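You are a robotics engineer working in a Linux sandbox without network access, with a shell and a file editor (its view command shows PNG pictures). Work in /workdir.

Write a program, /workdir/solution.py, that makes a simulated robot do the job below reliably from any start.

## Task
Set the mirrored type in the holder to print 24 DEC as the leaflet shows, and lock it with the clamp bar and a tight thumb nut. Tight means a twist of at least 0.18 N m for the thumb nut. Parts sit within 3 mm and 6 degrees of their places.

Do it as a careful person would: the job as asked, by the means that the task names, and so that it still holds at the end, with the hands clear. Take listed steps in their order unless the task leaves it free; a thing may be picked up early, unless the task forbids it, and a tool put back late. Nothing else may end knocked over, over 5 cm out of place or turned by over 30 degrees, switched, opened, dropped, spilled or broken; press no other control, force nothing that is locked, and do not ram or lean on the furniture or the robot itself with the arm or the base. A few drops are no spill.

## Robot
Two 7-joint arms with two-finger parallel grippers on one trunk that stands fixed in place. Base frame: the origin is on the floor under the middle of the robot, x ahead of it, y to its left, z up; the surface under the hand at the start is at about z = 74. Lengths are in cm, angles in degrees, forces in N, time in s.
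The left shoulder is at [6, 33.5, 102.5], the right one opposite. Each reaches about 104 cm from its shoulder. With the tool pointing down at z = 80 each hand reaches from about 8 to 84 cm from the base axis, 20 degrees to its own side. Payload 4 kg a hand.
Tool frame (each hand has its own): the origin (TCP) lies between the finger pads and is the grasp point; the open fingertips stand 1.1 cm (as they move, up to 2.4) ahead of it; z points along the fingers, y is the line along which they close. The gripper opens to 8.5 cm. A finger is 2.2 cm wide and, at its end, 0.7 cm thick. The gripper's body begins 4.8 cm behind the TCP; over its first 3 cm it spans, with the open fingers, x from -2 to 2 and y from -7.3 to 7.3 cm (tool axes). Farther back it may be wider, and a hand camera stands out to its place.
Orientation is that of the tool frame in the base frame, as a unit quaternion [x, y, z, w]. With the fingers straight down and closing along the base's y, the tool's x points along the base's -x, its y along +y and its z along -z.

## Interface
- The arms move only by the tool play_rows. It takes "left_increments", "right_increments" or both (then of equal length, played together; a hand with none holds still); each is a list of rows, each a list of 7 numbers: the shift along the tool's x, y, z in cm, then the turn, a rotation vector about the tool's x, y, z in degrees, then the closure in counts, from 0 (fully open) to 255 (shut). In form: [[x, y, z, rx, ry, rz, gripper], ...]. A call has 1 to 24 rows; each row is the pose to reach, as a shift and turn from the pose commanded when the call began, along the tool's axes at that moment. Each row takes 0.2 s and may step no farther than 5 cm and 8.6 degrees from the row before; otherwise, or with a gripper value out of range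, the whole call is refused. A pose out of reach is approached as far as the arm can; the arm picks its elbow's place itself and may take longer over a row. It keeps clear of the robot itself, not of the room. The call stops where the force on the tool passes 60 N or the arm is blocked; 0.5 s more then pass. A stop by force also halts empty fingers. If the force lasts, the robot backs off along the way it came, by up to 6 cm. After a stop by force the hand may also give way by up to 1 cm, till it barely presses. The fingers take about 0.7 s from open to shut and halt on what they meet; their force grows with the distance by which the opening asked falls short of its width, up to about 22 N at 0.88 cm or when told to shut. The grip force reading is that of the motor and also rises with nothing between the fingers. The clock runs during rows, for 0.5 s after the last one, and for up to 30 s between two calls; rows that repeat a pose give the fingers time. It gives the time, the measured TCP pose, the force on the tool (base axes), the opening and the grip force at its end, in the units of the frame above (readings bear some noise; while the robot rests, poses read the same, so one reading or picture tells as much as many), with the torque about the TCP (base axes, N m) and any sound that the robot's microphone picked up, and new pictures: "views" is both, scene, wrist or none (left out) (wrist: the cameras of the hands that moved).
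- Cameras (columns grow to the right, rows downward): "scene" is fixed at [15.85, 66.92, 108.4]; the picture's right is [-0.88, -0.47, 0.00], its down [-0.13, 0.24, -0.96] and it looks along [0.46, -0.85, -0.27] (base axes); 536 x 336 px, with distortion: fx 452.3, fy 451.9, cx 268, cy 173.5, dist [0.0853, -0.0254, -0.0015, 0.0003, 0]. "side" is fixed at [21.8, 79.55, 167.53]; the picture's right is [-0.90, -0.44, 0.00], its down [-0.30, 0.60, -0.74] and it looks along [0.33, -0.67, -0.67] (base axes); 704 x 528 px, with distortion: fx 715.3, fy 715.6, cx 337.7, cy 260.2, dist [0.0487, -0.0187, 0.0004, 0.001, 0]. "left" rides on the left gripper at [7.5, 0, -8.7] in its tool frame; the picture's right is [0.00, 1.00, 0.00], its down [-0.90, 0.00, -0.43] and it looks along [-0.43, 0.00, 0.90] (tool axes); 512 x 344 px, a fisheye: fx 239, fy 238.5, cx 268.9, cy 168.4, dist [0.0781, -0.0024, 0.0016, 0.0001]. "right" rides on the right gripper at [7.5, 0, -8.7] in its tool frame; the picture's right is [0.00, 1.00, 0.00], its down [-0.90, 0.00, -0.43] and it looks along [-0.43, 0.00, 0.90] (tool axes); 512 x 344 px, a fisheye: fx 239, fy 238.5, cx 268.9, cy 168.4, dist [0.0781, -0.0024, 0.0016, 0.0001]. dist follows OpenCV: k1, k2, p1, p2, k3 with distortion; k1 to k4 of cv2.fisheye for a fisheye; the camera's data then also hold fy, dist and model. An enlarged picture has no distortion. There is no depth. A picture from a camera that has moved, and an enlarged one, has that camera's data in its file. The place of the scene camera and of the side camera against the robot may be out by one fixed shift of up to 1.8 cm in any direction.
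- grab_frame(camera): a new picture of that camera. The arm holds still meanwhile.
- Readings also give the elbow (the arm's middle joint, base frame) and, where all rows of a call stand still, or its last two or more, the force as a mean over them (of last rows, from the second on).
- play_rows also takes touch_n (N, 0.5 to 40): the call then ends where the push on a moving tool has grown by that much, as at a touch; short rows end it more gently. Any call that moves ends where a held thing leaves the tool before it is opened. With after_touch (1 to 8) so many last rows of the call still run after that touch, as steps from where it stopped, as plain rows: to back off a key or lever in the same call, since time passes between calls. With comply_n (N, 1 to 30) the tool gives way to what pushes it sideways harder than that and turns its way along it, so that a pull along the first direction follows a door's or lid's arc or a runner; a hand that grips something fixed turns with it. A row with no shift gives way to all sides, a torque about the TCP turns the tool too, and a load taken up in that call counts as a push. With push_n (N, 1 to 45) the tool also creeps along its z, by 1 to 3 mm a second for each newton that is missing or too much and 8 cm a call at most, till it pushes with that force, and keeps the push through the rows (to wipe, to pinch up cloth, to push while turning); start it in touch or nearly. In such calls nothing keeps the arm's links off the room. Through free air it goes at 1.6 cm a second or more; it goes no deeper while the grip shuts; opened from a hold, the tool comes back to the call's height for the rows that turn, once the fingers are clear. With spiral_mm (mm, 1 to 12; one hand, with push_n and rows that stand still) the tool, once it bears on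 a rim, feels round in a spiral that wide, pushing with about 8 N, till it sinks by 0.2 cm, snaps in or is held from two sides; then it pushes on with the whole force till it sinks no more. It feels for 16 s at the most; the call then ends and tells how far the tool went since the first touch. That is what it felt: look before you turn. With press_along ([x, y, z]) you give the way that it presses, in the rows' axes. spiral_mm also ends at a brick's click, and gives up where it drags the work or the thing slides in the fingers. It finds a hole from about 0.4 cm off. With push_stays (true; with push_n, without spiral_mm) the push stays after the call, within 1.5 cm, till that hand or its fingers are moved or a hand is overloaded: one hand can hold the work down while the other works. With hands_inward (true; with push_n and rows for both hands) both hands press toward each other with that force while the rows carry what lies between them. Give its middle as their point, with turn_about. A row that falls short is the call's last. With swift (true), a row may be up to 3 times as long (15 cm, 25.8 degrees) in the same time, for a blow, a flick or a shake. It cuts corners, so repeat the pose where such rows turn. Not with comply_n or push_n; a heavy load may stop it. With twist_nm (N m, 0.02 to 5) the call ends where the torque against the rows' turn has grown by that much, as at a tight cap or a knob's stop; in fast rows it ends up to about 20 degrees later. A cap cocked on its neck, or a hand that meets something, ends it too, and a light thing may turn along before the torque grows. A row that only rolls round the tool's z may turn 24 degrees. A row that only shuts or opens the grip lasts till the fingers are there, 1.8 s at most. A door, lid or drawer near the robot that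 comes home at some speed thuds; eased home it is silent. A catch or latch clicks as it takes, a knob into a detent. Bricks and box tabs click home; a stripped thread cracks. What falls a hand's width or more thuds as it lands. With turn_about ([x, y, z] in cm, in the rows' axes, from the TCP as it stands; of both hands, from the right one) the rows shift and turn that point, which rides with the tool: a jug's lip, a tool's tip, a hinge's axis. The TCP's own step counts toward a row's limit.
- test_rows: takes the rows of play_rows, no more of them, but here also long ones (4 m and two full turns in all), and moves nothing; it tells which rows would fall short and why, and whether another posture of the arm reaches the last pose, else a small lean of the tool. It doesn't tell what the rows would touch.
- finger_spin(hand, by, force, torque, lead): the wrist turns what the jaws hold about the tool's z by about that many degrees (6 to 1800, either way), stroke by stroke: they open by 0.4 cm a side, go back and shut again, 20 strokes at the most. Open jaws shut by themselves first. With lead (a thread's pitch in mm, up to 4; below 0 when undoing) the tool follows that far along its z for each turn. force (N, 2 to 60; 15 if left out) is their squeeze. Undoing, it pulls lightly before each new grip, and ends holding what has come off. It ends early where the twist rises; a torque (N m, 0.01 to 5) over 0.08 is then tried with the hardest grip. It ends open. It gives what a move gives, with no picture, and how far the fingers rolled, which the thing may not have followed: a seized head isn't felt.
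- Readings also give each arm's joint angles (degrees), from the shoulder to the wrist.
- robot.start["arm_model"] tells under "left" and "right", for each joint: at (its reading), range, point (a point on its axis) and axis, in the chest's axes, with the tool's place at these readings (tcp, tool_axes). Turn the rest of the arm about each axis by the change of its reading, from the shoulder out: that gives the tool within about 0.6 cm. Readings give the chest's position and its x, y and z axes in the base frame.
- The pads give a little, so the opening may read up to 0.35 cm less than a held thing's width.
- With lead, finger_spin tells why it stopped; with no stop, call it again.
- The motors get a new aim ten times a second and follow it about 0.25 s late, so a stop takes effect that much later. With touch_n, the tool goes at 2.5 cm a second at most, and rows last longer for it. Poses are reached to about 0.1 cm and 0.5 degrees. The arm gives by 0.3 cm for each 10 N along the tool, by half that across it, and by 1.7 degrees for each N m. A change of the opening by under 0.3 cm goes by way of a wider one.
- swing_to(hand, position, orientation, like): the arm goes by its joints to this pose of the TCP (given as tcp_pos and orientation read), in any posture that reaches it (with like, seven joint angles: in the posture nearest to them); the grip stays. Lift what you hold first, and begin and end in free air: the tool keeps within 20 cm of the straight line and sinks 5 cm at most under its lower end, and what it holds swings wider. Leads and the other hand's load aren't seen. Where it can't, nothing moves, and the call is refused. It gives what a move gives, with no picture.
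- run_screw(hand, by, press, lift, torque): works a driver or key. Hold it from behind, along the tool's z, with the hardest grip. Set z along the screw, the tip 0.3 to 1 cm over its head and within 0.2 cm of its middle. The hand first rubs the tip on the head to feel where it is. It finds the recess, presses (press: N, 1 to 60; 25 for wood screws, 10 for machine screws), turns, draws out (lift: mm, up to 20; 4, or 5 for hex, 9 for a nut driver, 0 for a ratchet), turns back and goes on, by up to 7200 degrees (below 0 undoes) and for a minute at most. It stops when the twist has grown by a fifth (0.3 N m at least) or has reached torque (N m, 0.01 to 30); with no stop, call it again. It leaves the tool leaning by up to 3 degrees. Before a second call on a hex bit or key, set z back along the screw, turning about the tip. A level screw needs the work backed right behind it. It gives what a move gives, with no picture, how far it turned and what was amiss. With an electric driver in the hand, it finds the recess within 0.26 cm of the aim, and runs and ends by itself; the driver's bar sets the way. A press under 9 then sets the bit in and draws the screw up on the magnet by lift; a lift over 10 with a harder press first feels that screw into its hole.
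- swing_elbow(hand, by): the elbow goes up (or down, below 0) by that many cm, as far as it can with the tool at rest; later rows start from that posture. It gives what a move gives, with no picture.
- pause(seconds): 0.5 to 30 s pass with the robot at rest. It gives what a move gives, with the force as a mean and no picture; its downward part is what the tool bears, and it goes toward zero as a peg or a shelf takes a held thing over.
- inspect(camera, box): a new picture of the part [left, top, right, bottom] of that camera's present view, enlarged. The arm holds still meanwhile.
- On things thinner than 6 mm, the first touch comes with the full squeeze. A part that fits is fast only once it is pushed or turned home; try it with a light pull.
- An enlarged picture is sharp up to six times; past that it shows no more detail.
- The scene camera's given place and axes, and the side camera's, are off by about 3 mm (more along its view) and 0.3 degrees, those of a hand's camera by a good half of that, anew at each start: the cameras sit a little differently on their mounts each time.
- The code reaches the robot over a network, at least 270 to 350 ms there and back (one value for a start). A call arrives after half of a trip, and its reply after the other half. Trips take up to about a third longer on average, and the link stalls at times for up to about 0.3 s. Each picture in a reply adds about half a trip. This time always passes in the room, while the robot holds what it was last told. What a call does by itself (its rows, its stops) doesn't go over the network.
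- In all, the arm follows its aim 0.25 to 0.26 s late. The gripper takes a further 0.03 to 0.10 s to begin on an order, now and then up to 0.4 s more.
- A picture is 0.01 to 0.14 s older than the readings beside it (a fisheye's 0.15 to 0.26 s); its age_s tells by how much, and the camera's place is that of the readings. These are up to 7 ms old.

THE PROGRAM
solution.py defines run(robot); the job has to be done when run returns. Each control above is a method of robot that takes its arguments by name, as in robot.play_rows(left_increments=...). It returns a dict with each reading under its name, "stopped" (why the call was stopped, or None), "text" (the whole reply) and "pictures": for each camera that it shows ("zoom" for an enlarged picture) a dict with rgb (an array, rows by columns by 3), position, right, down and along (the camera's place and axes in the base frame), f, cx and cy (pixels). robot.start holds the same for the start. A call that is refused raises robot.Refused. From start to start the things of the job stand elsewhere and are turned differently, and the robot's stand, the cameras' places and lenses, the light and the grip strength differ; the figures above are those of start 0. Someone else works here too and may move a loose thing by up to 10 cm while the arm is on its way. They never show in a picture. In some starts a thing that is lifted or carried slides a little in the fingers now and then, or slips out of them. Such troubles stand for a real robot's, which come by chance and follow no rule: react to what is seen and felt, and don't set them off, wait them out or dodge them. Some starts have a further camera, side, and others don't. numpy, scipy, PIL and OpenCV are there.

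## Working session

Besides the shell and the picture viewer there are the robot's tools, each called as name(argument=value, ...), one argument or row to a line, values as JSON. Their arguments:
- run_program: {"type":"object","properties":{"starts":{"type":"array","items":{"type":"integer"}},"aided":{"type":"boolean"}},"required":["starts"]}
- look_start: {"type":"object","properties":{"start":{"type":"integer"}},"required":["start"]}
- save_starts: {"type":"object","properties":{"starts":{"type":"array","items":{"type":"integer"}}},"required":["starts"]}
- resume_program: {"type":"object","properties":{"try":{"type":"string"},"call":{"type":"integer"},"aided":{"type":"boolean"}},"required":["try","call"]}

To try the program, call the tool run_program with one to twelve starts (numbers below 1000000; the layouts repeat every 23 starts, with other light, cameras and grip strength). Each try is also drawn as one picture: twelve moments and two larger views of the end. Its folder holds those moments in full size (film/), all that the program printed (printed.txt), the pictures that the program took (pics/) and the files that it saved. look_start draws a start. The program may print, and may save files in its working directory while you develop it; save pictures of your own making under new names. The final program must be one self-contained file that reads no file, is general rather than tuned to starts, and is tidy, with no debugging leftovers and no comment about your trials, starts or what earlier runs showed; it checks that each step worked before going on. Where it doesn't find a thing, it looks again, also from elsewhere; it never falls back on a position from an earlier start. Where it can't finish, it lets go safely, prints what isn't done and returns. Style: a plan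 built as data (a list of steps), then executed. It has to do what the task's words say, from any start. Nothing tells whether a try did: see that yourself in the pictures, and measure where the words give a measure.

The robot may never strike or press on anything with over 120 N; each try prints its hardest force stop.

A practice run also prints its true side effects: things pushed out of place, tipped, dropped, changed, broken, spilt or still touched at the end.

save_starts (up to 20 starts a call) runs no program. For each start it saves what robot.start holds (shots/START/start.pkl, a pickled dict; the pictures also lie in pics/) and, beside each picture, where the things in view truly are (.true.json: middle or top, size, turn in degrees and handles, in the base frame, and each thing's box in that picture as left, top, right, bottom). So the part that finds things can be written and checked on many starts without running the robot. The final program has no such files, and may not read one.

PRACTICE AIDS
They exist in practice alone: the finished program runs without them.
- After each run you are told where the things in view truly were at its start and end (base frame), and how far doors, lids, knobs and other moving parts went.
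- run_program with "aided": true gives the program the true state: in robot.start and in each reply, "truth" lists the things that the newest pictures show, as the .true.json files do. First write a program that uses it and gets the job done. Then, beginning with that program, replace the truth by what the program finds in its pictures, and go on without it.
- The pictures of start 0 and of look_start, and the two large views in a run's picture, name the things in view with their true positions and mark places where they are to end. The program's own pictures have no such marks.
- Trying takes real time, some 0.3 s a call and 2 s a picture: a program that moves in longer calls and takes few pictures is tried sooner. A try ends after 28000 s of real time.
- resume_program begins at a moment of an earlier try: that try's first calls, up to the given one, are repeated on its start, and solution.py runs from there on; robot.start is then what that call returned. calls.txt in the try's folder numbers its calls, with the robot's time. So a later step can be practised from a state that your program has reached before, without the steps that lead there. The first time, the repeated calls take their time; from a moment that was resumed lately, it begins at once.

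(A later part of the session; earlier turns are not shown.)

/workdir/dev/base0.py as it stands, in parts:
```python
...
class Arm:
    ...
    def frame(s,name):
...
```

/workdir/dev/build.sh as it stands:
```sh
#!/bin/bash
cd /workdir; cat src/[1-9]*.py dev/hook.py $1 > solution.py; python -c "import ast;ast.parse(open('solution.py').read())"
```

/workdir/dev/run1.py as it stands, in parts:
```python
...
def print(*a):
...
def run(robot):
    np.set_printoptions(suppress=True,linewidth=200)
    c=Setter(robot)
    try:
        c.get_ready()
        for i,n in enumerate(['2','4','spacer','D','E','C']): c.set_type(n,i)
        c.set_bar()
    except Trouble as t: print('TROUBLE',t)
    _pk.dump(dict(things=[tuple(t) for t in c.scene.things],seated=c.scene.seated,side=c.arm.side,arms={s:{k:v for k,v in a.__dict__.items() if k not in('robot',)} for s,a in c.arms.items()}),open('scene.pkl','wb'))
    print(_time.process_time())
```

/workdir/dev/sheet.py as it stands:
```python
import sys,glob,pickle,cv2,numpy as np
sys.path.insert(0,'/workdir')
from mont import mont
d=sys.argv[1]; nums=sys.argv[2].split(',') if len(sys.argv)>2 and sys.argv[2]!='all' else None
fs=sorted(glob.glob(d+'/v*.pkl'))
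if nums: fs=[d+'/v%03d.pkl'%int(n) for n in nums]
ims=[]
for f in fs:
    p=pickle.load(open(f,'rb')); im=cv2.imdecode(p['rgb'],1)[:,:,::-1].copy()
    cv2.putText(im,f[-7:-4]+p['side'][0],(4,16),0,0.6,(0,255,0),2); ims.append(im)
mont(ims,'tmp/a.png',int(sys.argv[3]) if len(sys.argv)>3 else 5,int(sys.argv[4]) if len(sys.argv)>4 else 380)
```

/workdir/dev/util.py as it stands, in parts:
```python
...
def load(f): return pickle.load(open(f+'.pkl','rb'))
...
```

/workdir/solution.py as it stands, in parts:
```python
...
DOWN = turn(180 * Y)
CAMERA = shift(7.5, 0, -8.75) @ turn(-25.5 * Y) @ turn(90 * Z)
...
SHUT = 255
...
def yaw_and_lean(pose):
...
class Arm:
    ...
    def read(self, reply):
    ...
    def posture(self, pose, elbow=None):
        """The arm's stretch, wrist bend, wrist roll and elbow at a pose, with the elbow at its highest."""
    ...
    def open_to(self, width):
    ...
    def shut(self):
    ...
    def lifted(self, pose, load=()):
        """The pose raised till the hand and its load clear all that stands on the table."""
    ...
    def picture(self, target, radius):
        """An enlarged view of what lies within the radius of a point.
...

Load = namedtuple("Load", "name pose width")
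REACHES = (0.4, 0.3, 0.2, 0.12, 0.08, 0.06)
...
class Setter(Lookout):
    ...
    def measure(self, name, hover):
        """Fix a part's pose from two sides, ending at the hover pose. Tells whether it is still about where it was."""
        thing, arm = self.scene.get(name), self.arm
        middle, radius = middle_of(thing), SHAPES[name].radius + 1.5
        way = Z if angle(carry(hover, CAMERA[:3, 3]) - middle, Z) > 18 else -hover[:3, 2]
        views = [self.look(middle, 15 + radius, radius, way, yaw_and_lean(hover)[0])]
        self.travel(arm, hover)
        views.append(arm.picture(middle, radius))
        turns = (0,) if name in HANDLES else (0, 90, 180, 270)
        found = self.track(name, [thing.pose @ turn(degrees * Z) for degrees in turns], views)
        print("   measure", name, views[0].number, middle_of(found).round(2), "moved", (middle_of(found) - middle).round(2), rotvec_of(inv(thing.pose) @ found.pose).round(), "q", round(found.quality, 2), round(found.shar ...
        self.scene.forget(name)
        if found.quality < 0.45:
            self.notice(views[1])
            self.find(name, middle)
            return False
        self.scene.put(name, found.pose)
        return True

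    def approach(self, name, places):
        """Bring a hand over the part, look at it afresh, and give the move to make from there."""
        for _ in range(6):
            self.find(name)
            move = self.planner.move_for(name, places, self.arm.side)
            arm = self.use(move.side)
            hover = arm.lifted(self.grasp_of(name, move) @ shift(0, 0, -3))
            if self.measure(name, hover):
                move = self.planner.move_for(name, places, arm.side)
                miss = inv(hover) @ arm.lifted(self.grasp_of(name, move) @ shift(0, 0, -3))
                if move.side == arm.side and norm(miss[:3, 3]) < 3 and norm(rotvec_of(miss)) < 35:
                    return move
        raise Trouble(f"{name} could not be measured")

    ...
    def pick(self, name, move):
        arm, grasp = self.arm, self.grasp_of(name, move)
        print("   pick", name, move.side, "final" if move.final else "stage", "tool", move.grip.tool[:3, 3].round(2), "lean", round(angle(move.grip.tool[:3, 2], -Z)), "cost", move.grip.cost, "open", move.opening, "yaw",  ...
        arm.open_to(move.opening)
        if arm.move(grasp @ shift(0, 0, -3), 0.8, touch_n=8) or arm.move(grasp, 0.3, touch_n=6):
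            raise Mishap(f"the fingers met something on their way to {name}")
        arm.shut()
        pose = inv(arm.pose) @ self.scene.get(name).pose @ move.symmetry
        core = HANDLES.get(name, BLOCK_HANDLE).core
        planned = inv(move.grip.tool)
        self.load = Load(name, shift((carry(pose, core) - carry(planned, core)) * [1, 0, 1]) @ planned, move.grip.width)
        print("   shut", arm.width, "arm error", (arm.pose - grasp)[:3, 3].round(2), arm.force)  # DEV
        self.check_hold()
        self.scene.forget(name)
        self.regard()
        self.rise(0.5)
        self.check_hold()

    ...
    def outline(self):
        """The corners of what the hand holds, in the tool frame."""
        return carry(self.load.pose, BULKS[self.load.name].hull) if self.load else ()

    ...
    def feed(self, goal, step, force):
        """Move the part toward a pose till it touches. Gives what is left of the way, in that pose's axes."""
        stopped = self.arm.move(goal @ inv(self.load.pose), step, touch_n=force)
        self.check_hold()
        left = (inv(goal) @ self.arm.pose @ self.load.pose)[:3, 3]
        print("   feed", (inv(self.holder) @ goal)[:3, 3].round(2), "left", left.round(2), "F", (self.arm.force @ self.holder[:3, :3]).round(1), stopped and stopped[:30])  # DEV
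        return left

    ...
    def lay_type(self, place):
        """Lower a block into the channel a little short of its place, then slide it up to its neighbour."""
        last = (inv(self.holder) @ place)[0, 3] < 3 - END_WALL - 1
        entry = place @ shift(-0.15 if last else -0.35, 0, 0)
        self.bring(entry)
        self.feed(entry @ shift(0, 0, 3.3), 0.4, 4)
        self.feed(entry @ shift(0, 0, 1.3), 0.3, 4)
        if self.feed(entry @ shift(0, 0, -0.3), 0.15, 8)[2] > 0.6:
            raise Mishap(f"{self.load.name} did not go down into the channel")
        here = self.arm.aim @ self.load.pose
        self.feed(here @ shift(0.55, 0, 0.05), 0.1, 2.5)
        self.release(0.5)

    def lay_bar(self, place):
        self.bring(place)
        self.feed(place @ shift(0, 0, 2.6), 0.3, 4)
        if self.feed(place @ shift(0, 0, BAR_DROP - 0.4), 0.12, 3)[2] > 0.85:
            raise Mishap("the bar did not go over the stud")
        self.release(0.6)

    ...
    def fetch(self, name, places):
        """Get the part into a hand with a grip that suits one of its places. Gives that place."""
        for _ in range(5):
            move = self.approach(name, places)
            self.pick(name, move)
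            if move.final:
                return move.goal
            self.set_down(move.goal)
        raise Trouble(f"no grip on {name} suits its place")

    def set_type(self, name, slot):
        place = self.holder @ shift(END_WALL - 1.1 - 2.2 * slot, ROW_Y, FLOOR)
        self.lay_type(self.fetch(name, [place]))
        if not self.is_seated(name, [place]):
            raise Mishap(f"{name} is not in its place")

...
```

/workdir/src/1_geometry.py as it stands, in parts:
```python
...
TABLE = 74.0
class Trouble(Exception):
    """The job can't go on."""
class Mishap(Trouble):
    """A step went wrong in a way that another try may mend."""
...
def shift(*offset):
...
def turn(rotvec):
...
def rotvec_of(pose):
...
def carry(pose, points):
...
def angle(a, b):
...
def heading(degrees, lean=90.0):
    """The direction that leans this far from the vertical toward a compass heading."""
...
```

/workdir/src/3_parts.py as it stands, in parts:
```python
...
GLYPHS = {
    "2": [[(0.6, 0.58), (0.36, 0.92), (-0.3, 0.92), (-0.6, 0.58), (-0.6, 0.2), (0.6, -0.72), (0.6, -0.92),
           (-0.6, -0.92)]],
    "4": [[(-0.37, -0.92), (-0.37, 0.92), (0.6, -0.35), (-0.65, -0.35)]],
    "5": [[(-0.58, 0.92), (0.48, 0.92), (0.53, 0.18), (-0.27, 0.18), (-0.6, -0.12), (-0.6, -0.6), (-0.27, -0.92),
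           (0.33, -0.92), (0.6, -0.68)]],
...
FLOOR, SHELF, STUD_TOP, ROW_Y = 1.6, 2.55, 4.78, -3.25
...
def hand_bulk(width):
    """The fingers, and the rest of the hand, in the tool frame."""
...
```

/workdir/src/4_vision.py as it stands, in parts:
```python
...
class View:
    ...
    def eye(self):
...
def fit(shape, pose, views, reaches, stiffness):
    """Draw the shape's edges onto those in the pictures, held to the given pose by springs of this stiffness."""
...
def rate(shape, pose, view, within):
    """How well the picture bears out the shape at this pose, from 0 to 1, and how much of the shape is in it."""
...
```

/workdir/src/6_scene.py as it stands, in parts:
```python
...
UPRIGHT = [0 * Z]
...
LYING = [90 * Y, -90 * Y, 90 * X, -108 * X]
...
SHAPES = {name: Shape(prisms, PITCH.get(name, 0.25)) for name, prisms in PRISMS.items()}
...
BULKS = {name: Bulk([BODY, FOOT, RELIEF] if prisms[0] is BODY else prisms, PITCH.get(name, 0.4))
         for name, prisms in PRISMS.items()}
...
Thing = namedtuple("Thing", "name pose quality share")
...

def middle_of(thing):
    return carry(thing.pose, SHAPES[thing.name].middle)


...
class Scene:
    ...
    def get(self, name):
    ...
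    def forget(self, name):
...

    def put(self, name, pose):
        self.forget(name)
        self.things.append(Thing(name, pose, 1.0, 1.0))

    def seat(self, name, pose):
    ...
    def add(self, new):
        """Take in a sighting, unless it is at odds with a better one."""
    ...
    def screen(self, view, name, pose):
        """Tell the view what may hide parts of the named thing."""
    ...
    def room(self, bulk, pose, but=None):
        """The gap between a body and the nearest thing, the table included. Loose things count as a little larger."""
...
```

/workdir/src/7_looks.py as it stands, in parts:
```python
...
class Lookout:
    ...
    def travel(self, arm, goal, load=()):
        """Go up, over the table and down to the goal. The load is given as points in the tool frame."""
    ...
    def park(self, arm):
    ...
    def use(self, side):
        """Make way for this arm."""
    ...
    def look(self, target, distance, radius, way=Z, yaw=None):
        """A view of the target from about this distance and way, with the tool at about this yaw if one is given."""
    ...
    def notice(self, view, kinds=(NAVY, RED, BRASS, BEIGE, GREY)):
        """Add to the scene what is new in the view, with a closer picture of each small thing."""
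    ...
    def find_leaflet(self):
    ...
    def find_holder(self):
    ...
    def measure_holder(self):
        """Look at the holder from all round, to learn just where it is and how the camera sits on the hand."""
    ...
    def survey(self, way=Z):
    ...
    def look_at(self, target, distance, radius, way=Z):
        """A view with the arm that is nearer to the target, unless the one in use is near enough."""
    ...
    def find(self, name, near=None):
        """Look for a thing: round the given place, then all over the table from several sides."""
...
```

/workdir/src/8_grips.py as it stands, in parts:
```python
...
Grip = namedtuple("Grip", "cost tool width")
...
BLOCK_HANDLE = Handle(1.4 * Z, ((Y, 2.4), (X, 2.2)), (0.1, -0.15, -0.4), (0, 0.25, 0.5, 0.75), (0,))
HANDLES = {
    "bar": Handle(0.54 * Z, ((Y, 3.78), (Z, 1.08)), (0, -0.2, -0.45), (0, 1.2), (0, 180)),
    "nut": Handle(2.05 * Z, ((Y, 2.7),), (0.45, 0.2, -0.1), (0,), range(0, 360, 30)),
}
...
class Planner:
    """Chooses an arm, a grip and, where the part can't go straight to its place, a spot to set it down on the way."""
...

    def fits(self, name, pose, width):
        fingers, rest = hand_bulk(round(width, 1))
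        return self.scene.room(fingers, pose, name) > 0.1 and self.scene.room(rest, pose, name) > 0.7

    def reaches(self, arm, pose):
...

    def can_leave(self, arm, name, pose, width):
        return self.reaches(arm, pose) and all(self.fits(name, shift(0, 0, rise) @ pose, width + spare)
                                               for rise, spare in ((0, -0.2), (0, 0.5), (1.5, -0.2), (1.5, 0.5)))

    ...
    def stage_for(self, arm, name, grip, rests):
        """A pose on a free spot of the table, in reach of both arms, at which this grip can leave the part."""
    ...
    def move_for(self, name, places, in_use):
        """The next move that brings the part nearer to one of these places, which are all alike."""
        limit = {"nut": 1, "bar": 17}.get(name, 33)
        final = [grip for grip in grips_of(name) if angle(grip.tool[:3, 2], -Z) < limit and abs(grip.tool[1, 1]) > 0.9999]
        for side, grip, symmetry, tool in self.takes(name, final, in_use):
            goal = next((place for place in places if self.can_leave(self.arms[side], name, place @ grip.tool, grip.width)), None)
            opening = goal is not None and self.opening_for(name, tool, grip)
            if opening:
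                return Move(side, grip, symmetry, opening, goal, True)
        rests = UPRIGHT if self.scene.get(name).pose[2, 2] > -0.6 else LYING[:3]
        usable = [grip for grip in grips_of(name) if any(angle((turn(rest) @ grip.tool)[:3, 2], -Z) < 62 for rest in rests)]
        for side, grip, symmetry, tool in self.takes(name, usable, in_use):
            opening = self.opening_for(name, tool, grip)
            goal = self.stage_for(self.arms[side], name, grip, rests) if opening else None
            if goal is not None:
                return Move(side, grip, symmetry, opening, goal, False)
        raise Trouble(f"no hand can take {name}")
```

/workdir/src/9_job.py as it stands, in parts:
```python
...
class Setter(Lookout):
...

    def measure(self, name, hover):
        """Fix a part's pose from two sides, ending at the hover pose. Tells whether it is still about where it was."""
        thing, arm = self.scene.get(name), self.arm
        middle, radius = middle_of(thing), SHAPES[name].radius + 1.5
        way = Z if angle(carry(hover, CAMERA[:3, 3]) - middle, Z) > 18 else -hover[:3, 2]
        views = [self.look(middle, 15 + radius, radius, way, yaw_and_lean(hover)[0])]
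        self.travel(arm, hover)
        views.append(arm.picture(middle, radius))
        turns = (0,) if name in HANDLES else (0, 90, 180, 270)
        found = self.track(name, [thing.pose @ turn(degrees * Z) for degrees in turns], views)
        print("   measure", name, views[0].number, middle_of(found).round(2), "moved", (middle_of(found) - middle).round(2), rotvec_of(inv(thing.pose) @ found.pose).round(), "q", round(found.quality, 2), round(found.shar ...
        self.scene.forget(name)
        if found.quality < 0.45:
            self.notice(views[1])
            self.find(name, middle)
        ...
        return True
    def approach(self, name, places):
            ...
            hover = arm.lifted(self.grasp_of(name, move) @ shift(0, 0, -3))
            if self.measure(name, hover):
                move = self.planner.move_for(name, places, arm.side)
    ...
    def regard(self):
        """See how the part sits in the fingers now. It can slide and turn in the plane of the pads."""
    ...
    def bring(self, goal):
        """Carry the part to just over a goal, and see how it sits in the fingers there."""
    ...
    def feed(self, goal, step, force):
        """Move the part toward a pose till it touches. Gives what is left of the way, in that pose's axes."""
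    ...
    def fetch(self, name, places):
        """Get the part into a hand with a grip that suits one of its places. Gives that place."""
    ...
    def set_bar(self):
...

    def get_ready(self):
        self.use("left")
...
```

run_program(
  starts=[6],
)

```text
start 6: the program ran to its end; ended at 273 s after 153 calls; force stops 0; side effects: none; picture: runs/012_start6/film.png
truly, at the start (base frame, cm): letter c block middle [63.8, -8.0, 75.5], turned -71.0 degrees; letter d block middle [78.5, 21.9, 75.5], turned -85.0 degrees; letter e block middle [73.5, 1.1, 75.5], turned -75.0 degrees; figure two block middle [52.2, -6.5, 75.5], turned 35.0 degrees; blank spacer middle [73.8, -18.0, 75.2], turned 83.0 degrees; figure four block middle [52.2, -36.8, 75.5], turned -115.0 degrees; clamp bar middle [72.7, 13.7, 74.5], turned -95.0 degrees; thumb nut middle [46.7, 0.8, 75.3], turned 92.0 degrees; figure five block middle [55.3, -16.5, 76.1], turned -87.0 degrees; figure six block middle [61.9, -25.5, 76.1], turned -85.0 degrees; letter a block middle [55.3, 21.5, 76.1], turned -88.0 degrees; letter n block middle [55.3, 33.5, 76.1], turned -87.0 degrees
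truly, at the end (base frame, cm): letter c block middle [63.8, -8.0, 75.5], turned -71.0 degrees; letter d block middle [78.5, 21.9, 75.5], turned -85.0 degrees; letter e block middle [73.5, 1.1, 75.5], turned -75.0 degrees; figure two block middle [58.8, -3.1, 77.1], turned -90.0 degrees; blank spacer middle [58.8, 1.3, 76.8], turned -90.0 degrees; figure four block middle [58.8, -0.9, 77.1], turned -90.0 degrees; clamp bar middle [72.7, 13.7, 74.5], turned -95.0 degrees; thumb nut middle [46.7, 0.8, 75.3], turned 92.0 degrees; figure five block middle [55.3, -16.5, 76.1], turned -87.0 degrees; letter a block middle [55.3, 21.5, 76.1], turned -88.0 degrees; letter n block middle [55.3, 33.5, 76.1], turned -87.0 degrees; figure six block middle [61.9, -25.5, 76.1], turned -85.0 degrees; leaflet middle [87.1, -5.2, 87.3], turned -91.0 degrees
-0.25 -0.02  0.21] F [-1.9 -0.4  3. ] None
   measure 2 44 [58.77 -3.05 77.06] moved [0.01 0.03 0.01] [ 0. -0.  0.] q 0.92 0.92
   seat 2 [-0.08 -0.01 -0.04] [0.2 0.1 0.4]
   measure 4 46 [ 52.15 -36.81  75.47] moved [-0.05  0.02 -0.02] [ 1.  1. -0.] q 0.84 1.0
   pick 4 right final tool [-0.25  0.    3.69] lean 0 cost 2 open 4.4 yaw 65 [  46.   35. -111.]
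   shut 2.41 arm error [-0.06  0.08  0.05] [-0.12  0.12  0.08]
   in hand 48 [-0.04  0.    0.  ] [-0.   0.1  0. ] q 0.86 0.93 w 2.41
   in hand 49 [-0.01  0.    0.01] [-0.   0.4  0. ] q 0.84 0.93 w 2.41
   feed [ 3.07 -3.25  4.9 ] left [-0.12 -0.05  0.03] F [-0.4 -0.  -0.6] None
   feed [ 3.07 -3.25  2.9 ] left [-0.   -0.04  0.07] F [ 0.4 -0.2 -0.2] None
   feed [ 3.07 -3.25  1.3 ] left [-0.01  0.    0.26] F [ 0.6 -0.6  2.8] None
   feed [ 3.62 -3.25  1.35] left [-0.25 -0.01  0.2 ] F [-0.9 -0.   3.4] None
   measure 4 50 [58.74 -0.88 77.07] moved [-0.03 -0.    0.02] [-0. -0.  0.] q 0.94 0.77
   seat 4 [-0.04 -0.04 -0.03] [0.2 0.1 0. ]
   measure spacer 52 [ 73.76 -18.06  74.97] moved [-0.05 -0.05 -0.22] [ 1. -1. -1.] q 0.85 1.0
   pick spacer right stage tool [0.   0.6  3.89] lean 8 cost 8 open 4.2 yaw 173 [ 66.  57. -23.]
   shut 2.19 arm error [-0.04  0.05  0.04] [0.04 0.08 0.07]
   in hand 54 [-0.    0.   -0.06] [-0. -1.  0.] q 0.88 0.96 w 2.19
   in hand 55 [ 0.03  0.   -0.01] [ 0.   0.2 -0. ] q 0.69 0.98 w 2.19
   feed [  8.22 -11.85   0.6 ] left [ 0.09 -0.07  0.  ] F [-0.5 -0.6 -0.9] None
   feed [  8.22 -11.85  -0.6 ] left [ 0.02 -0.04  0.47] F [-0.1 -0.2 -0.2] stopped in row 6 (right hand):
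   measure spacer 56 [49.91 -5.96 75.12] moved [-0.05  0.01  0.04] [ 0. -1.  0.] q 0.85 1.0
   pick spacer right final tool [-0.25  0.    3.69] lean 0 cost 2 open 4.4 yaw -156 [54. 46. -8.]
   shut 2.41 arm error [0.02 0.04 0.02] [-0.01 -0.04  0.07]
   in hand 58 [ 0.01  0.   -0.01] [-0.  -0.5  0. ] q 0.81 0.85 w 2.41
   in hand 59 [-0.02  0.    0.01] [-0.   3.7  0. ] q 0.89 0.85 w 2.41
   feed [ 0.87 -3.25  4.9 ] left [0.   0.02 0.04] F [ 0.  -0.3 -0.6] None
   feed [ 0.86 -3.25  2.9 ] left [-0.05  0.03 -0.01] F [-0.4  0.2 -0.9] None
   feed [ 0.86 -3.25  1.3 ] left [-0.02 -0.04  0.22] F [ 1.2 -1.   3.7] None
   feed [ 1.42 -3.25  1.35] left [-0.21 -0.01  0.19] F [-0.7  0.3  2.6] stopped in row 6 (right hand):
   measure spacer 60 [58.16  1.23 76.77] moved [-0.61 -0.05  0.03] [ -7.   1. 180.] q 0.94 0.89
   seat spacer [ 0.13 -0.04 -0.04] [   6.6   -1.2 -179.8]
TROUBLE spacer is not in its place
24.694338647
```

```bash
cd /workdir; python - <<'E'
s=open('src/9_job.py').read()
s=s.replace('''    def measure(self, name, hover):''','''    def measure(self, name, hover, turns=(0,)):''')
s=s.replace('''        turns = (0,) if name in HANDLES else (0, 90, 180, 270)
''','')
s=s.replace("if self.measure(name, hover):","if self.measure(name, hover, (0,) if name in HANDLES else (0, 90, 180, 270)):")
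s=s.replace('''    def get_ready(self):''','''    def set_nut(self):
        places = [self.holder @ shift(0, 0, STUD_TOP) @ turn(degrees * Z) for degrees in range(0, 360, 30)]
        self.fetch("nut", places)
        arm = self.arm
        place = min(places, key=lambda place: abs(arm.posture(place @ inv(self.load.pose))[2]))
        self.bring(place @ shift(0, 0, 1))
        self.feed(place @ shift(0, 0, 0.4), 0.2, 3)
        self.feed(place @ shift(0, 0, -0.8), 0.1, 3)
        self.regard()

    def get_ready(self):''')
open('src/9_job.py','w').write(s)
s=open('dev/run1.py').read()
s=s.replace("        c.set_bar()\n","""        c.set_bar()
        c.set_nut()
        for k in range(4):
            r=robot.finger_spin(hand=c.arm.side,by=1500,torque=0.25,lead=1)
            print(r['text'][:900]); c.arm.read(r); print((inv(c.holder)@c.arm.pose)[:3,3].round(2))
            c.arm.picture(carry(c.holder,(0,0,5)),4)
""")
s=s.replace("    except Trouble as t","    except (Trouble,robot.Refused) as t")
open('dev/run1.py','w').write(s)
E
dev/build.sh dev/run1.py
```

```text
(no output)
```

run_program(
  starts=[6],
)

```text
start 6: the program ran to its end; ended at 120 s after 75 calls; force stops 0; side effects: none; picture: runs/013_start6/film.png
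truly, at the start (base frame, cm): letter c block middle [63.8, -8.0, 75.5], turned -71.0 degrees; letter d block middle [78.5, 21.9, 75.5], turned -85.0 degrees; letter e block middle [73.5, 1.1, 75.5], turned -75.0 degrees; figure two block middle [52.2, -6.5, 75.5], turned 35.0 degrees; blank spacer middle [73.8, -18.0, 75.2], turned 83.0 degrees; figure four block middle [52.2, -36.8, 75.5], turned -115.0 degrees; clamp bar middle [72.7, 13.7, 74.5], turned -95.0 degrees; thumb nut middle [46.7, 0.8, 75.3], turned 92.0 degrees; figure five block middle [55.3, -16.5, 76.1], turned -87.0 degrees; figure six block middle [61.9, -25.5, 76.1], turned -85.0 degrees; letter a block middle [55.3, 21.5, 76.1], turned -88.0 degrees; letter n block middle [55.3, 33.5, 76.1], turned -87.0 degrees
truly, at the end (base frame, cm): letter c block middle [63.8, -8.0, 75.5], turned -71.0 degrees; letter d block middle [78.5, 21.9, 75.5], turned -85.0 degrees; letter e block middle [73.5, 1.1, 75.5], turned -75.0 degrees; figure two block middle [43.4, -11.0, 75.5], turned 13.0 degrees; blank spacer middle [73.8, -18.0, 75.2], turned 83.0 degrees; figure four block middle [52.2, -36.8, 75.5], turned -115.0 degrees; clamp bar middle [72.7, 13.7, 74.5], turned -95.0 degrees; thumb nut middle [46.7, 0.8, 75.3], turned 92.0 degrees; figure five block middle [55.3, -16.5, 76.1], turned -87.0 degrees; figure six block middle [61.9, -25.5, 76.1], turned -85.0 degrees; letter n block middle [55.3, 33.5, 76.1], turned -87.0 degrees; letter a block middle [55.3, 21.5, 76.1], turned -88.0 degrees; leaflet middle [87.1, -5.2, 87.3], turned -91.0 degrees
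   holder [61.72  2.48 74.  ] [ -0.    -0.   -90.05] fix [-0.02 -0.09  0.1 ] [ 0.13 -0.02 -0.08] 0.75
   holder [61.74  2.47 74.  ] [  0.     0.   -90.03] fix [ 0.26 -0.23 -0.08] [-0.05  0.13  0.11] 0.8
   measure 2 41 [52.17 -6.51 75.41] moved [-0.02  0.   -0.09] [ 0. -0.  0.] q 0.48 1.0
   pick 2 right final tool [0.   0.   3.69] lean 0 cost 0 open 4.4 yaw -145 [54. 46.  6.]
   shut 0.0 arm error [-0.11  0.07 -0.05] [-0.03 -0.14  0.16]
TROUBLE 2 is not in the fingers
16.680644284
```

```bash
cd /workdir; python dev/sheet.py runs/013_start6 41,42,43 3 400
```

```text
Traceback (most recent call last):
  File "/workdir/dev/sheet.py", line 9, in <module>
    p=pickle.load(open(f,'rb')); im=cv2.imdecode(p['rgb'],1)[:,:,::-1].copy()
                  ~~~~^^^^^^^^
FileNotFoundError: [Errno 2] No such file or directory: 'runs/013_start6/v043.pkl'
```

View /workdir/tmp/a.png

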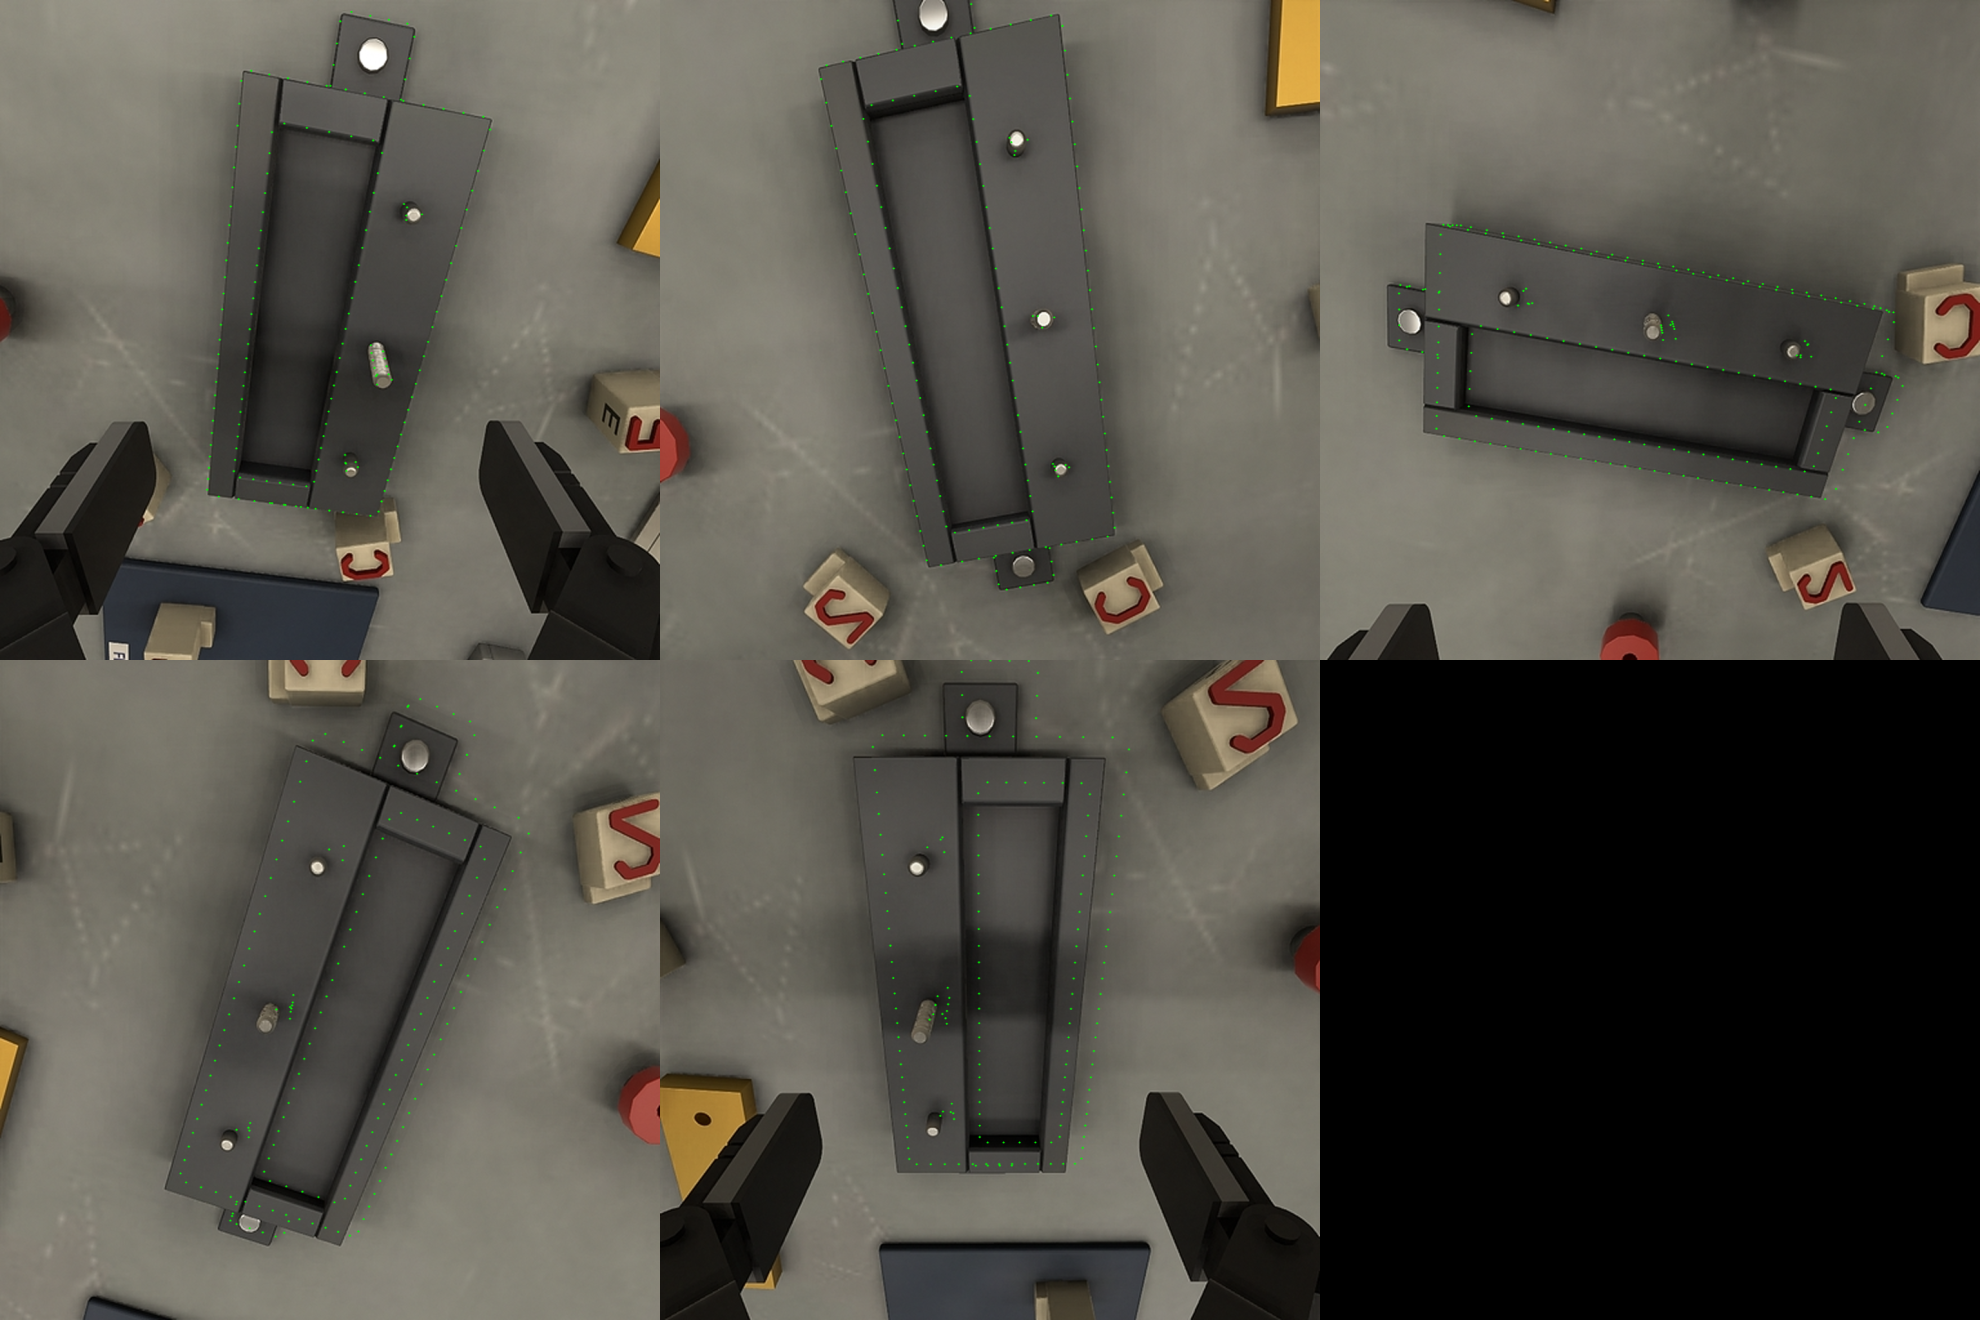

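```bash
cd /workdir; cp src/9_job.py tmp/9_job_old.py; cat > src/9_job.py <<'E'
# ---------------------------------------------------------------- handling

ROW = ("2", "4", "spacer", "D", "E", "C")  # mirrored type reads from the right end of the holder
END_WALL, BAR_TOP, BAR_DROP = 6.715, SHELF + 1.08, 1.45
PLACES = {**{name: shift(END_WALL - 1.1 - 2.2 * slot, ROW_Y, FLOOR) for slot, name in enumerate(ROW)},
          "bar": shift(0, 0, SHELF), "nut": shift(0, 0, BAR_TOP)}
REACHES = (0.4, 0.3, 0.2, 0.12, 0.08, 0.06)
SLIDES = [shift(x, 0, z) @ turn(tilt * Y) for x, z, tilt in product((0, -0.6, 0.6), (0, 0.6), (0, -15, 15))]
Load = namedtuple("Load", "name pose width")


class Handler(Lookout):
    """Measures parts, picks them up and sets them down."""

    def __init__(self, robot):
        super().__init__(robot)
        self.robot = robot
        self.planner = Planner(self.arms, self.scene)
        self.load = None

    def track(self, name, guesses, views, stiffness=np.zeros((6, 6))):
        """The best fit of a part to the views, starting from each of the guesses. All views have to bear it out."""
        shape, things = SHAPES[name], []
        for view in views:
            self.scene.screen(view, name, guesses[0])
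        for guess in guesses:
            pose = fit(shape, guess, views, REACHES, stiffness)
            ratings = [rating for rating in (rate(shape, pose, view, 0.05) for view in views) if rating[1] > 0.25]
            things.append(Thing(name, pose, *min(ratings, default=(0, 0))))
        return max(things, key=lambda thing: thing.quality)

    def measure(self, name, hover):
        """Fix a part's pose from two sides, ending at the hover pose. Tells whether it is still about where it was."""
        thing, arm = self.scene.get(name), self.arm
        middle, radius = middle_of(thing), SHAPES[name].radius + 1.5
        way = Z if angle(carry(hover, CAMERA[:3, 3]) - middle, Z) > 18 else -hover[:3, 2]
        views = [self.look(middle, 15 + radius, radius, way, yaw_and_lean(hover)[0])]
        self.travel(arm, hover)
        views.append(arm.picture(middle, radius))
        turns = (0,) if name in HANDLES else (0, 90, 180, 270)
        found = self.track(name, [thing.pose @ turn(degrees * Z) for degrees in turns], views)
        print("   measure", name, views[0].number, middle_of(found).round(2), "moved", (middle_of(found) - middle).round(2), rotvec_of(inv(thing.pose) @ found.pose).round(), "q", round(found.quality, 2), round(found.share, 2))  # DEV
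        self.scene.forget(name)
        if found.quality < 0.45 or name in GLYPHS and not bears_glyph(name, found.pose, views):
            self.find(name, middle)
            return False
        self.scene.put(name, found.pose)
        return True

    def grasp_of(self, name, move):
        return self.scene.get(name).pose @ move.symmetry @ move.grip.tool

    def approach(self, name, places):
        """Bring a hand over the part, look at it afresh, and give the move to make from there."""
        for _ in range(6):
            self.find(name)
            move = self.planner.move_for(name, places, self.arm.side)
            arm = self.use(move.side)
            hover = arm.lifted(self.grasp_of(name, move) @ shift(0, 0, -3))
            if self.measure(name, hover):
                move = self.planner.move_for(name, places, arm.side)
                miss = inv(hover) @ arm.lifted(self.grasp_of(name, move) @ shift(0, 0, -3))
                if move.side == arm.side and norm(miss[:3, 3]) < 3 and norm(rotvec_of(miss)) < 35:
                    return move
        raise Mishap(f"{name} could not be measured")

    def pick(self, name, move):
        arm, grasp = self.arm, self.grasp_of(name, move)
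        print("   pick", name, move.side, "final" if move.final else "stage", "tool", move.grip.tool[:3, 3].round(2), "lean", round(angle(move.grip.tool[:3, 2], -Z)), "cost", move.grip.cost, "open", move.opening, "yaw", round(yaw_and_lean(grasp)[0]), np.round(arm.posture(grasp)[:3]))  # DEV
        arm.open_to(move.opening)
        if arm.move(grasp @ shift(0, 0, -3), 0.8, touch_n=8) or arm.move(grasp, 0.3, touch_n=6):
            raise Mishap(f"the fingers met something on their way to {name}")
        arm.shut()
        print("   shut", arm.width, "arm error", (arm.pose - grasp)[:3, 3].round(2), arm.force)  # DEV
        if not -0.45 < arm.width - move.grip.width < 0.3:
            raise Mishap(f"the fingers did not close on {name}")
        core, planned = HANDLES.get(name, BLOCK_HANDLE).core, inv(move.grip.tool)
        miss = carry(inv(arm.pose) @ self.scene.get(name).pose, core) - carry(planned, core)
        self.load = Load(name, shift(miss * [1, 0, 1]) @ planned, move.grip.width)
        self.scene.forget(name)
        self.rise()
        self.check_hold()

    def fetch(self, name, places):
        """Get the part into a hand with a grip that suits one of these places, setting it down between if need be."""
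        for _ in range(5):
            move = self.approach(name, places)
            self.pick(name, move)
            if move.final:
                return
            self.set_down(move.goal)
        raise Mishap(f"no grip on {name} suits its place")

    def check_hold(self):
        if self.arm.width < 0.5:
            raise Mishap(f"{self.load.name} slipped out of the fingers")

    def outline(self):
        """The corners of what the hand holds, in the tool frame."""
        return carry(self.load.pose, BULKS[self.load.name].hull) if self.load else ()

    def rise(self):
        self.arm.move(self.arm.lifted(self.arm.aim, self.outline()), 0.5)

    def regard(self):
        """See how the part sits in the fingers now, and tell whether it showed. It can slide in the plane of the pads."""
        self.check_hold()
        arm, (name, held, width) = self.arm, self.load
        shape = SHAPES[name]
        view = arm.picture(carry(arm.pose @ held, shape.middle), shape.radius + 1.2)
        axes = np.kron(np.eye(2), arm.pose[:3, :3])
        stiffness = axes @ np.diag([0.3, 30, 0.3, 300, 1, 300]) @ axes.T
        found = self.track(name, [arm.pose @ held], [view], stiffness)
        if found.quality < 0.65:
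            found = self.track(name, [arm.pose @ slide @ held for slide in SLIDES], [view], stiffness)
        print("   in hand", view.number, (carry(inv(arm.pose) @ found.pose, shape.middle) - carry(held, shape.middle)).round(2), rotvec_of(inv(arm.pose) @ found.pose @ inv(held)).round(1), "q", round(found.quality, 2), round(found.share, 2), "w", arm.width)  # DEV
        if found.quality > 0.4:
            self.load = Load(name, inv(arm.pose) @ found.pose, width)
        return found.quality > 0.4

    def bring(self, goal):
        """Carry the part to just over a goal."""
        self.travel(self.arm, self.arm.lifted(goal @ inv(self.load.pose), self.outline()), self.outline())

    def feed(self, goal, step, force):
        """Move the part toward a pose till it touches. Gives what is left of the way, in that pose's axes."""
        stopped = self.arm.move(goal @ inv(self.load.pose), step, touch_n=force)
        self.check_hold()
        left = (inv(goal) @ self.arm.pose @ self.load.pose)[:3, 3]
        print("   feed", (inv(self.holder) @ goal)[:3, 3].round(2), "left", left.round(2), "F", (self.arm.force @ self.holder[:3, :3]).round(1), stopped and stopped[:30])  # DEV
        return left

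    def release(self, spare):
        name, held, width = self.load
        self.scene.put(name, self.arm.pose @ held)
        self.withdraw(width + spare)

    def withdraw(self, opening):
        self.load = None
        self.arm.open_to(opening)
        self.rise()
        self.arm.open_to(8.5)

    def set_down(self, goal):
        self.bring(goal)
        self.regard()
        if self.feed(shift(0, 0, 0.6) @ goal, 0.5, 4)[2] < 0.3:
            self.feed(shift(0, 0, -0.6) @ goal, 0.15, 3)
        self.release(1.2)

    def let_go(self):
        """Set down on a free spot what the hand holds, and lift the open hand clear."""
        arm = self.arm
        if not self.load or arm.width < 0.5:
            return self.withdraw(min(arm.width + (arm.closure == SHUT), 8.5))
        self.rise()
        self.regard()
        name, held, width = self.load
        goal = self.planner.stage_for(arm, name, Grip(0, inv(held), width), UPRIGHT + LYING[:3])
        if goal is not None:
            return self.set_down(goal)
        arm.move(shift(0, 0, TABLE - arm.aim[2, 3]) @ arm.aim, 0.3, touch_n=3)
        self.release(1.2)


class Setter(Handler):
    """The steps of the job."""

    @property
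    def holder(self):
        return self.scene.get("holder").pose

    def place_of(self, name):
        return self.holder @ PLACES[name]

    def review(self, names):
        """Look from two sides at those of the parts that should be in their places, and note which of them are."""
        names = [name for name in names if self.scene.get(name)
                 and norm((self.scene.get(name).pose - self.place_of(name))[:2, 3]) < 0.8]
        if not names:
            return
        corners = np.vstack([carry(self.place_of(name), BULKS[name].hull) for name in names])
        middle = corners.mean(0)
        radius = norm(corners - middle, axis=1).max() + 1.2
        along = yaw_and_lean(self.holder @ DOWN)[0]
        yaw = along + 180 * round((yaw_and_lean(self.arm.aim)[0] - along) / 180)
        views = [self.look(middle, 15 + radius, radius, heading(yaw + 180, lean), yaw) for lean in (25, 0)]
        for name in names:
            found = self.track(name, [self.scene.get(name).pose], views)
            misses = [inv(self.place_of(name)) @ found.pose @ turn(degrees * Z) for degrees in HANDLES.get(name, BLOCK_HANDLE).symmetries]
            miss = min(misses, key=lambda miss: norm(rotvec_of(miss)))
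            askew = angle(miss[:3, 2], Z) if name == "nut" else norm(rotvec_of(miss))
            print("   seat", name, views[0].number, miss[:3, 3].round(2), rotvec_of(miss).round(1), "q", round(found.quality, 2), round(found.share, 2))  # DEV
            if found.quality < 0.45 or name in GLYPHS and not bears_glyph(name, found.pose, views):
                self.scene.forget(name)
            elif norm(miss[:3, 3]) < 0.27 and askew < 4.5:
                self.scene.seat(name, found.pose)
            else:
                self.scene.put(name, found.pose)

    def confirm(self, *names):
        self.review(names)
        for name in names:
            if name not in self.scene.seated:
                raise Mishap(f"{name} is not in its place")

    def lower(self, goal, heights):
        """Lower the part to these heights over a goal, with a look at how it sits in the fingers before each."""
        self.bring(goal)
        for height in heights:
            name = self.load.name
            if not self.regard() or not self.planner.can_leave(self.arm, name, goal @ inv(self.load.pose), self.load.width, -0.12):
                raise Mishap(f"{name} has shifted in the fingers")
            if self.feed(goal @ shift(0, 0, height), 0.3, 4)[2] > 0.25:
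                raise Mishap(f"{name} met something on its way down")

    def set_type(self, name):
        """Lower a block into the channel a little short of its place, then slide it up to its neighbour."""
        place = self.place_of(name)
        self.fetch(name, [place])
        entry = place @ shift(-0.15 if name == ROW[-1] else -0.35, 0, 0)
        self.lower(entry, (3.4, 1.3))
        if self.feed(entry @ shift(0, 0, -0.3), 0.15, 8)[2] > 0.6:
            raise Mishap(f"{name} did not go down into the channel")
        self.feed(self.arm.aim @ self.load.pose @ shift(0.55, 0, 0.05), 0.1, 2.5)
        self.release(0.5)
        self.confirm(name)

    def set_bar(self, name):
        """Thread the bar onto the stud as far as the fingers clear the type, and let it slide down onto its pins."""
        self.confirm(*ROW)
        entry = self.place_of(name) @ shift(0, 0, BAR_DROP)
        self.fetch(name, [entry])
        self.lower(entry, (1.6, 1.15))
        if self.feed(entry @ shift(0, 0, -0.4), 0.12, 3)[2] > 0.85:
            raise Mishap("the bar did not go over the stud")
        self.release(0.6)
        self.confirm(name)

    def set_nut(self, name):
        entries = [self.holder @ shift(0, 0, STUD_TOP) @ turn(degrees * Z) for degrees in range(0, 360, 30)]
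        self.fetch(name, entries)
        entry = min(entries, key=lambda entry: abs(self.arm.posture(entry @ inv(self.load.pose))[2]))
        self.lower(entry, (0.9, 0.4))
        self.feed(entry @ shift(0, 0, -0.8), 0.1, 3)
        self.regard()

    def take_bearings(self, side):
        """Find the leaflet and the holder, measure the holder with this arm's camera, and look over its side."""
        self.use(side)
        self.look((50, 0.45 * self.arm.shoulder[1], TABLE), 30, 19)
        if not self.scene.get("leaflet"):
            self.find_leaflet()
        if not self.scene.get("holder"):
            self.find_holder()
        self.measure_holder()
        self.survey()

    def recover(self, name):
        """After a mishap: free the hand, and see afresh how things lie round the part and in the holder."""
        self.let_go()
        if name in PLACES:
            spot = middle_of(self.scene.get(name)) if self.scene.get(name) else self.arm.pose[:3, 3]
            self.scene.clear(spot, 8)
            self.notice(self.look_at((*spot[:2], TABLE + 1), 30, 19))
            self.review([name] if "bar" in self.scene.seated else PLACES)
            self.find(name, spot)

    def stand_clear(self, side):
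        self.park(self.arms[side])


# ---------------------------------------------------------------- the plan

Step = namedtuple("Step", "label action subject")
PLAN = [
    *(Step(f"look over the {side} side", Setter.take_bearings, side) for side in ("left", "right")),
    *(Step(f"set the {name} in the holder", Setter.set_type, name) for name in ROW),
    Step("lay on the clamp bar", Setter.set_bar, "bar"),
    Step("tighten the thumb nut", Setter.set_nut, "nut"),
    *(Step(f"take the {side} hand clear", Setter.stand_clear, side) for side in ("left", "right")),
]
MOST_MISHAPS = 14


def run(robot):
    setter, done, failed = Setter(robot), set(), None

    def remaining():
        return [step for step in PLAN if not (step.subject in setter.scene.seated or step in done and step.subject not in PLACES)]

    try:
        for _ in range(MOST_MISHAPS):
            try:
                if failed:
                    setter.recover(failed.subject)
                while remaining():
                    failed = step = remaining()[0]
                    step.action(setter, step.subject)
                    done.add(step)
                print("Done: the type is set and locked.")
                return
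            except Mishap as mishap:
                print(f"Trying again: {mishap}.")
    except (Trouble, robot.Refused) as trouble:
        print(f"Stopping: {trouble}.")
    try:
        setter.let_go()
    except (Trouble, robot.Refused) as trouble:
        print(f"While letting go: {trouble}.")
    print("Not done: " + "; ".join(step.label for step in remaining()) + ".")
E
python - <<'E'
s=open('/workdir/src/8_grips.py').read()
s=s.replace('''    def fits(self, name, pose, width):
        fingers, rest = hand_bulk(round(width, 1))
        return self.scene.room(fingers, pose, name) > 0.1 and''','''    def fits(self, name, pose, width, margin=0.1):
        fingers, rest = hand_bulk(round(width, 1))
        return self.scene.room(fingers, pose, name) > margin and''')
s=s.replace('''    def can_leave(self, arm, name, pose, width):
        return self.reaches(arm, pose) and all(self.fits(name, shift(0, 0, rise) @ pose, width + spare)''','''    def can_leave(self, arm, name, pose, width, margin=0.1):
        return self.reaches(arm, pose) and all(self.fits(name, shift(0, 0, rise) @ pose, width + spare, margin)''')
s=s.replace('raise Trouble(f"no hand can take {name}")','raise Mishap(f"no hand can take {name}")')
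open('/workdir/src/8_grips.py','w').write(s)
s=open('/workdir/src/6_scene.py').read()
s=s.replace('''def middle_of(thing):''','''def bears_glyph(name, pose, views):
    """Whether no other glyph goes better with the block at this pose."""
    def score(glyph):
        return sum(rate(SHAPES[glyph], pose, view, 0.05)[0] for view in views)

    print("   glyph", name, sorted([(round(float(score(glyph)), 2), glyph) for glyph in GLYPHS])[::-1][:3])  # DEV
    return score(name) > 0.97 * max(map(score, GLYPHS))


def middle_of(thing):''')
s=s.replace('''    def put(self, name, pose):''','''    def clear(self, point, radius):
        """Forget the loose things round a point."""
        self.things = [thing for thing in self.things if thing.name in (*self.seated, "mat", "leaflet")
                       or norm((middle_of(thing) - point)[:2]) > radius]

    def put(self, name, pose):''')
open('/workdir/src/6_scene.py','w').write(s)
E
cat > dev/run1.py <<'E'
import builtins, traceback
def print(*a):
    s=' '.join(str(x) for x in a); open('log.txt','a').write(s+'\n')
    if not s.startswith('   '): builtins.print(s)
np.set_printoptions(suppress=True,linewidth=200)
_run=run
def run(robot):
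    _run(robot)
    print('cpu',round(_time.process_time()))
E
cat > dev/run2.py <<'E'
_sn=Setter.set_nut
def sn(c,name):
    _sn(c,name); robot=c.robot
    for k in range(4):
        r=robot.finger_spin(hand=c.arm.side,by=1500,torque=0.25,lead=1)
        print('  ',r['text'][:1500], r['stopped'], [k for k in r]); c.arm.read(r); print('  ',(inv(c.holder)@c.arm.pose)[:3,3].round(2))
        c.arm.picture(carry(c.holder,(0,0,5)),4)
    c.load=None; c.arm.aim=c.arm.pose; c.arm.closure=0
    raise Trouble('end of test')
PLAN[8+1]=PLAN[9]._replace(action=sn)
E
dev/build.sh "dev/run1.py dev/run2.py"
```

```text
(no output)
```

run_program(
  starts=[6],
)

```text
start 6: the program ran to its end; ended at 726 s after 383 calls; force stops 0; side effects: none; picture: runs/014_start6/film.png
truly, at the start (base frame, cm): letter c block middle [63.8, -8.0, 75.5], turned -71.0 degrees; letter d block middle [78.5, 21.9, 75.5], turned -85.0 degrees; letter e block middle [73.5, 1.1, 75.5], turned -75.0 degrees; figure two block middle [52.2, -6.5, 75.5], turned 35.0 degrees; blank spacer middle [73.8, -18.0, 75.2], turned 83.0 degrees; figure four block middle [52.2, -36.8, 75.5], turned -115.0 degrees; clamp bar middle [72.7, 13.7, 74.5], turned -95.0 degrees; thumb nut middle [46.7, 0.8, 75.3], turned 92.0 degrees; figure five block middle [55.3, -16.5, 76.1], turned -87.0 degrees; figure six block middle [61.9, -25.5, 76.1], turned -85.0 degrees; letter a block middle [55.3, 21.5, 76.1], turned -88.0 degrees; letter n block middle [55.3, 33.5, 76.1], turned -87.0 degrees
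truly, at the end (base frame, cm): letter c block middle [58.8, 7.9, 77.1], turned -90.0 degrees; letter d block middle [58.8, 3.5, 77.1], turned -90.0 degrees; letter e block middle [58.8, 5.7, 77.1], turned -90.0 degrees; figure two block middle [58.8, -3.1, 77.1], turned -90.0 degrees; blank spacer middle [58.8, 1.3, 76.8], turned -90.0 degrees; figure four block middle [58.8, -0.9, 77.1], turned -90.0 degrees; clamp bar middle [61.7, 2.5, 77.2], turned 90.0 degrees; thumb nut middle [46.7, 0.8, 75.3], turned 92.0 degrees; figure five block middle [55.3, -16.5, 76.1], turned -87.0 degrees; letter n block middle [55.3, 33.5, 76.1], turned -87.0 degrees; figure six block middle [61.9, -25.5, 76.1], turned -85.0 degrees; letter a block middle [55.3, 21.5, 76.1], turned -88.0 degrees
Trying again: D is not in its place.
Trying again: C is not in its place.
Trying again: the bar did not go over the stud.
Trying again: bar is not in its place.
Trying again: no hand can take spacer.
Stopping: the right camera can't get near [ 93. -17.  76.].
Not done: set the spacer in the holder; set the E in the holder; tighten the thumb nut; take the left hand clear; take the right hand clear.
cpu 127
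```

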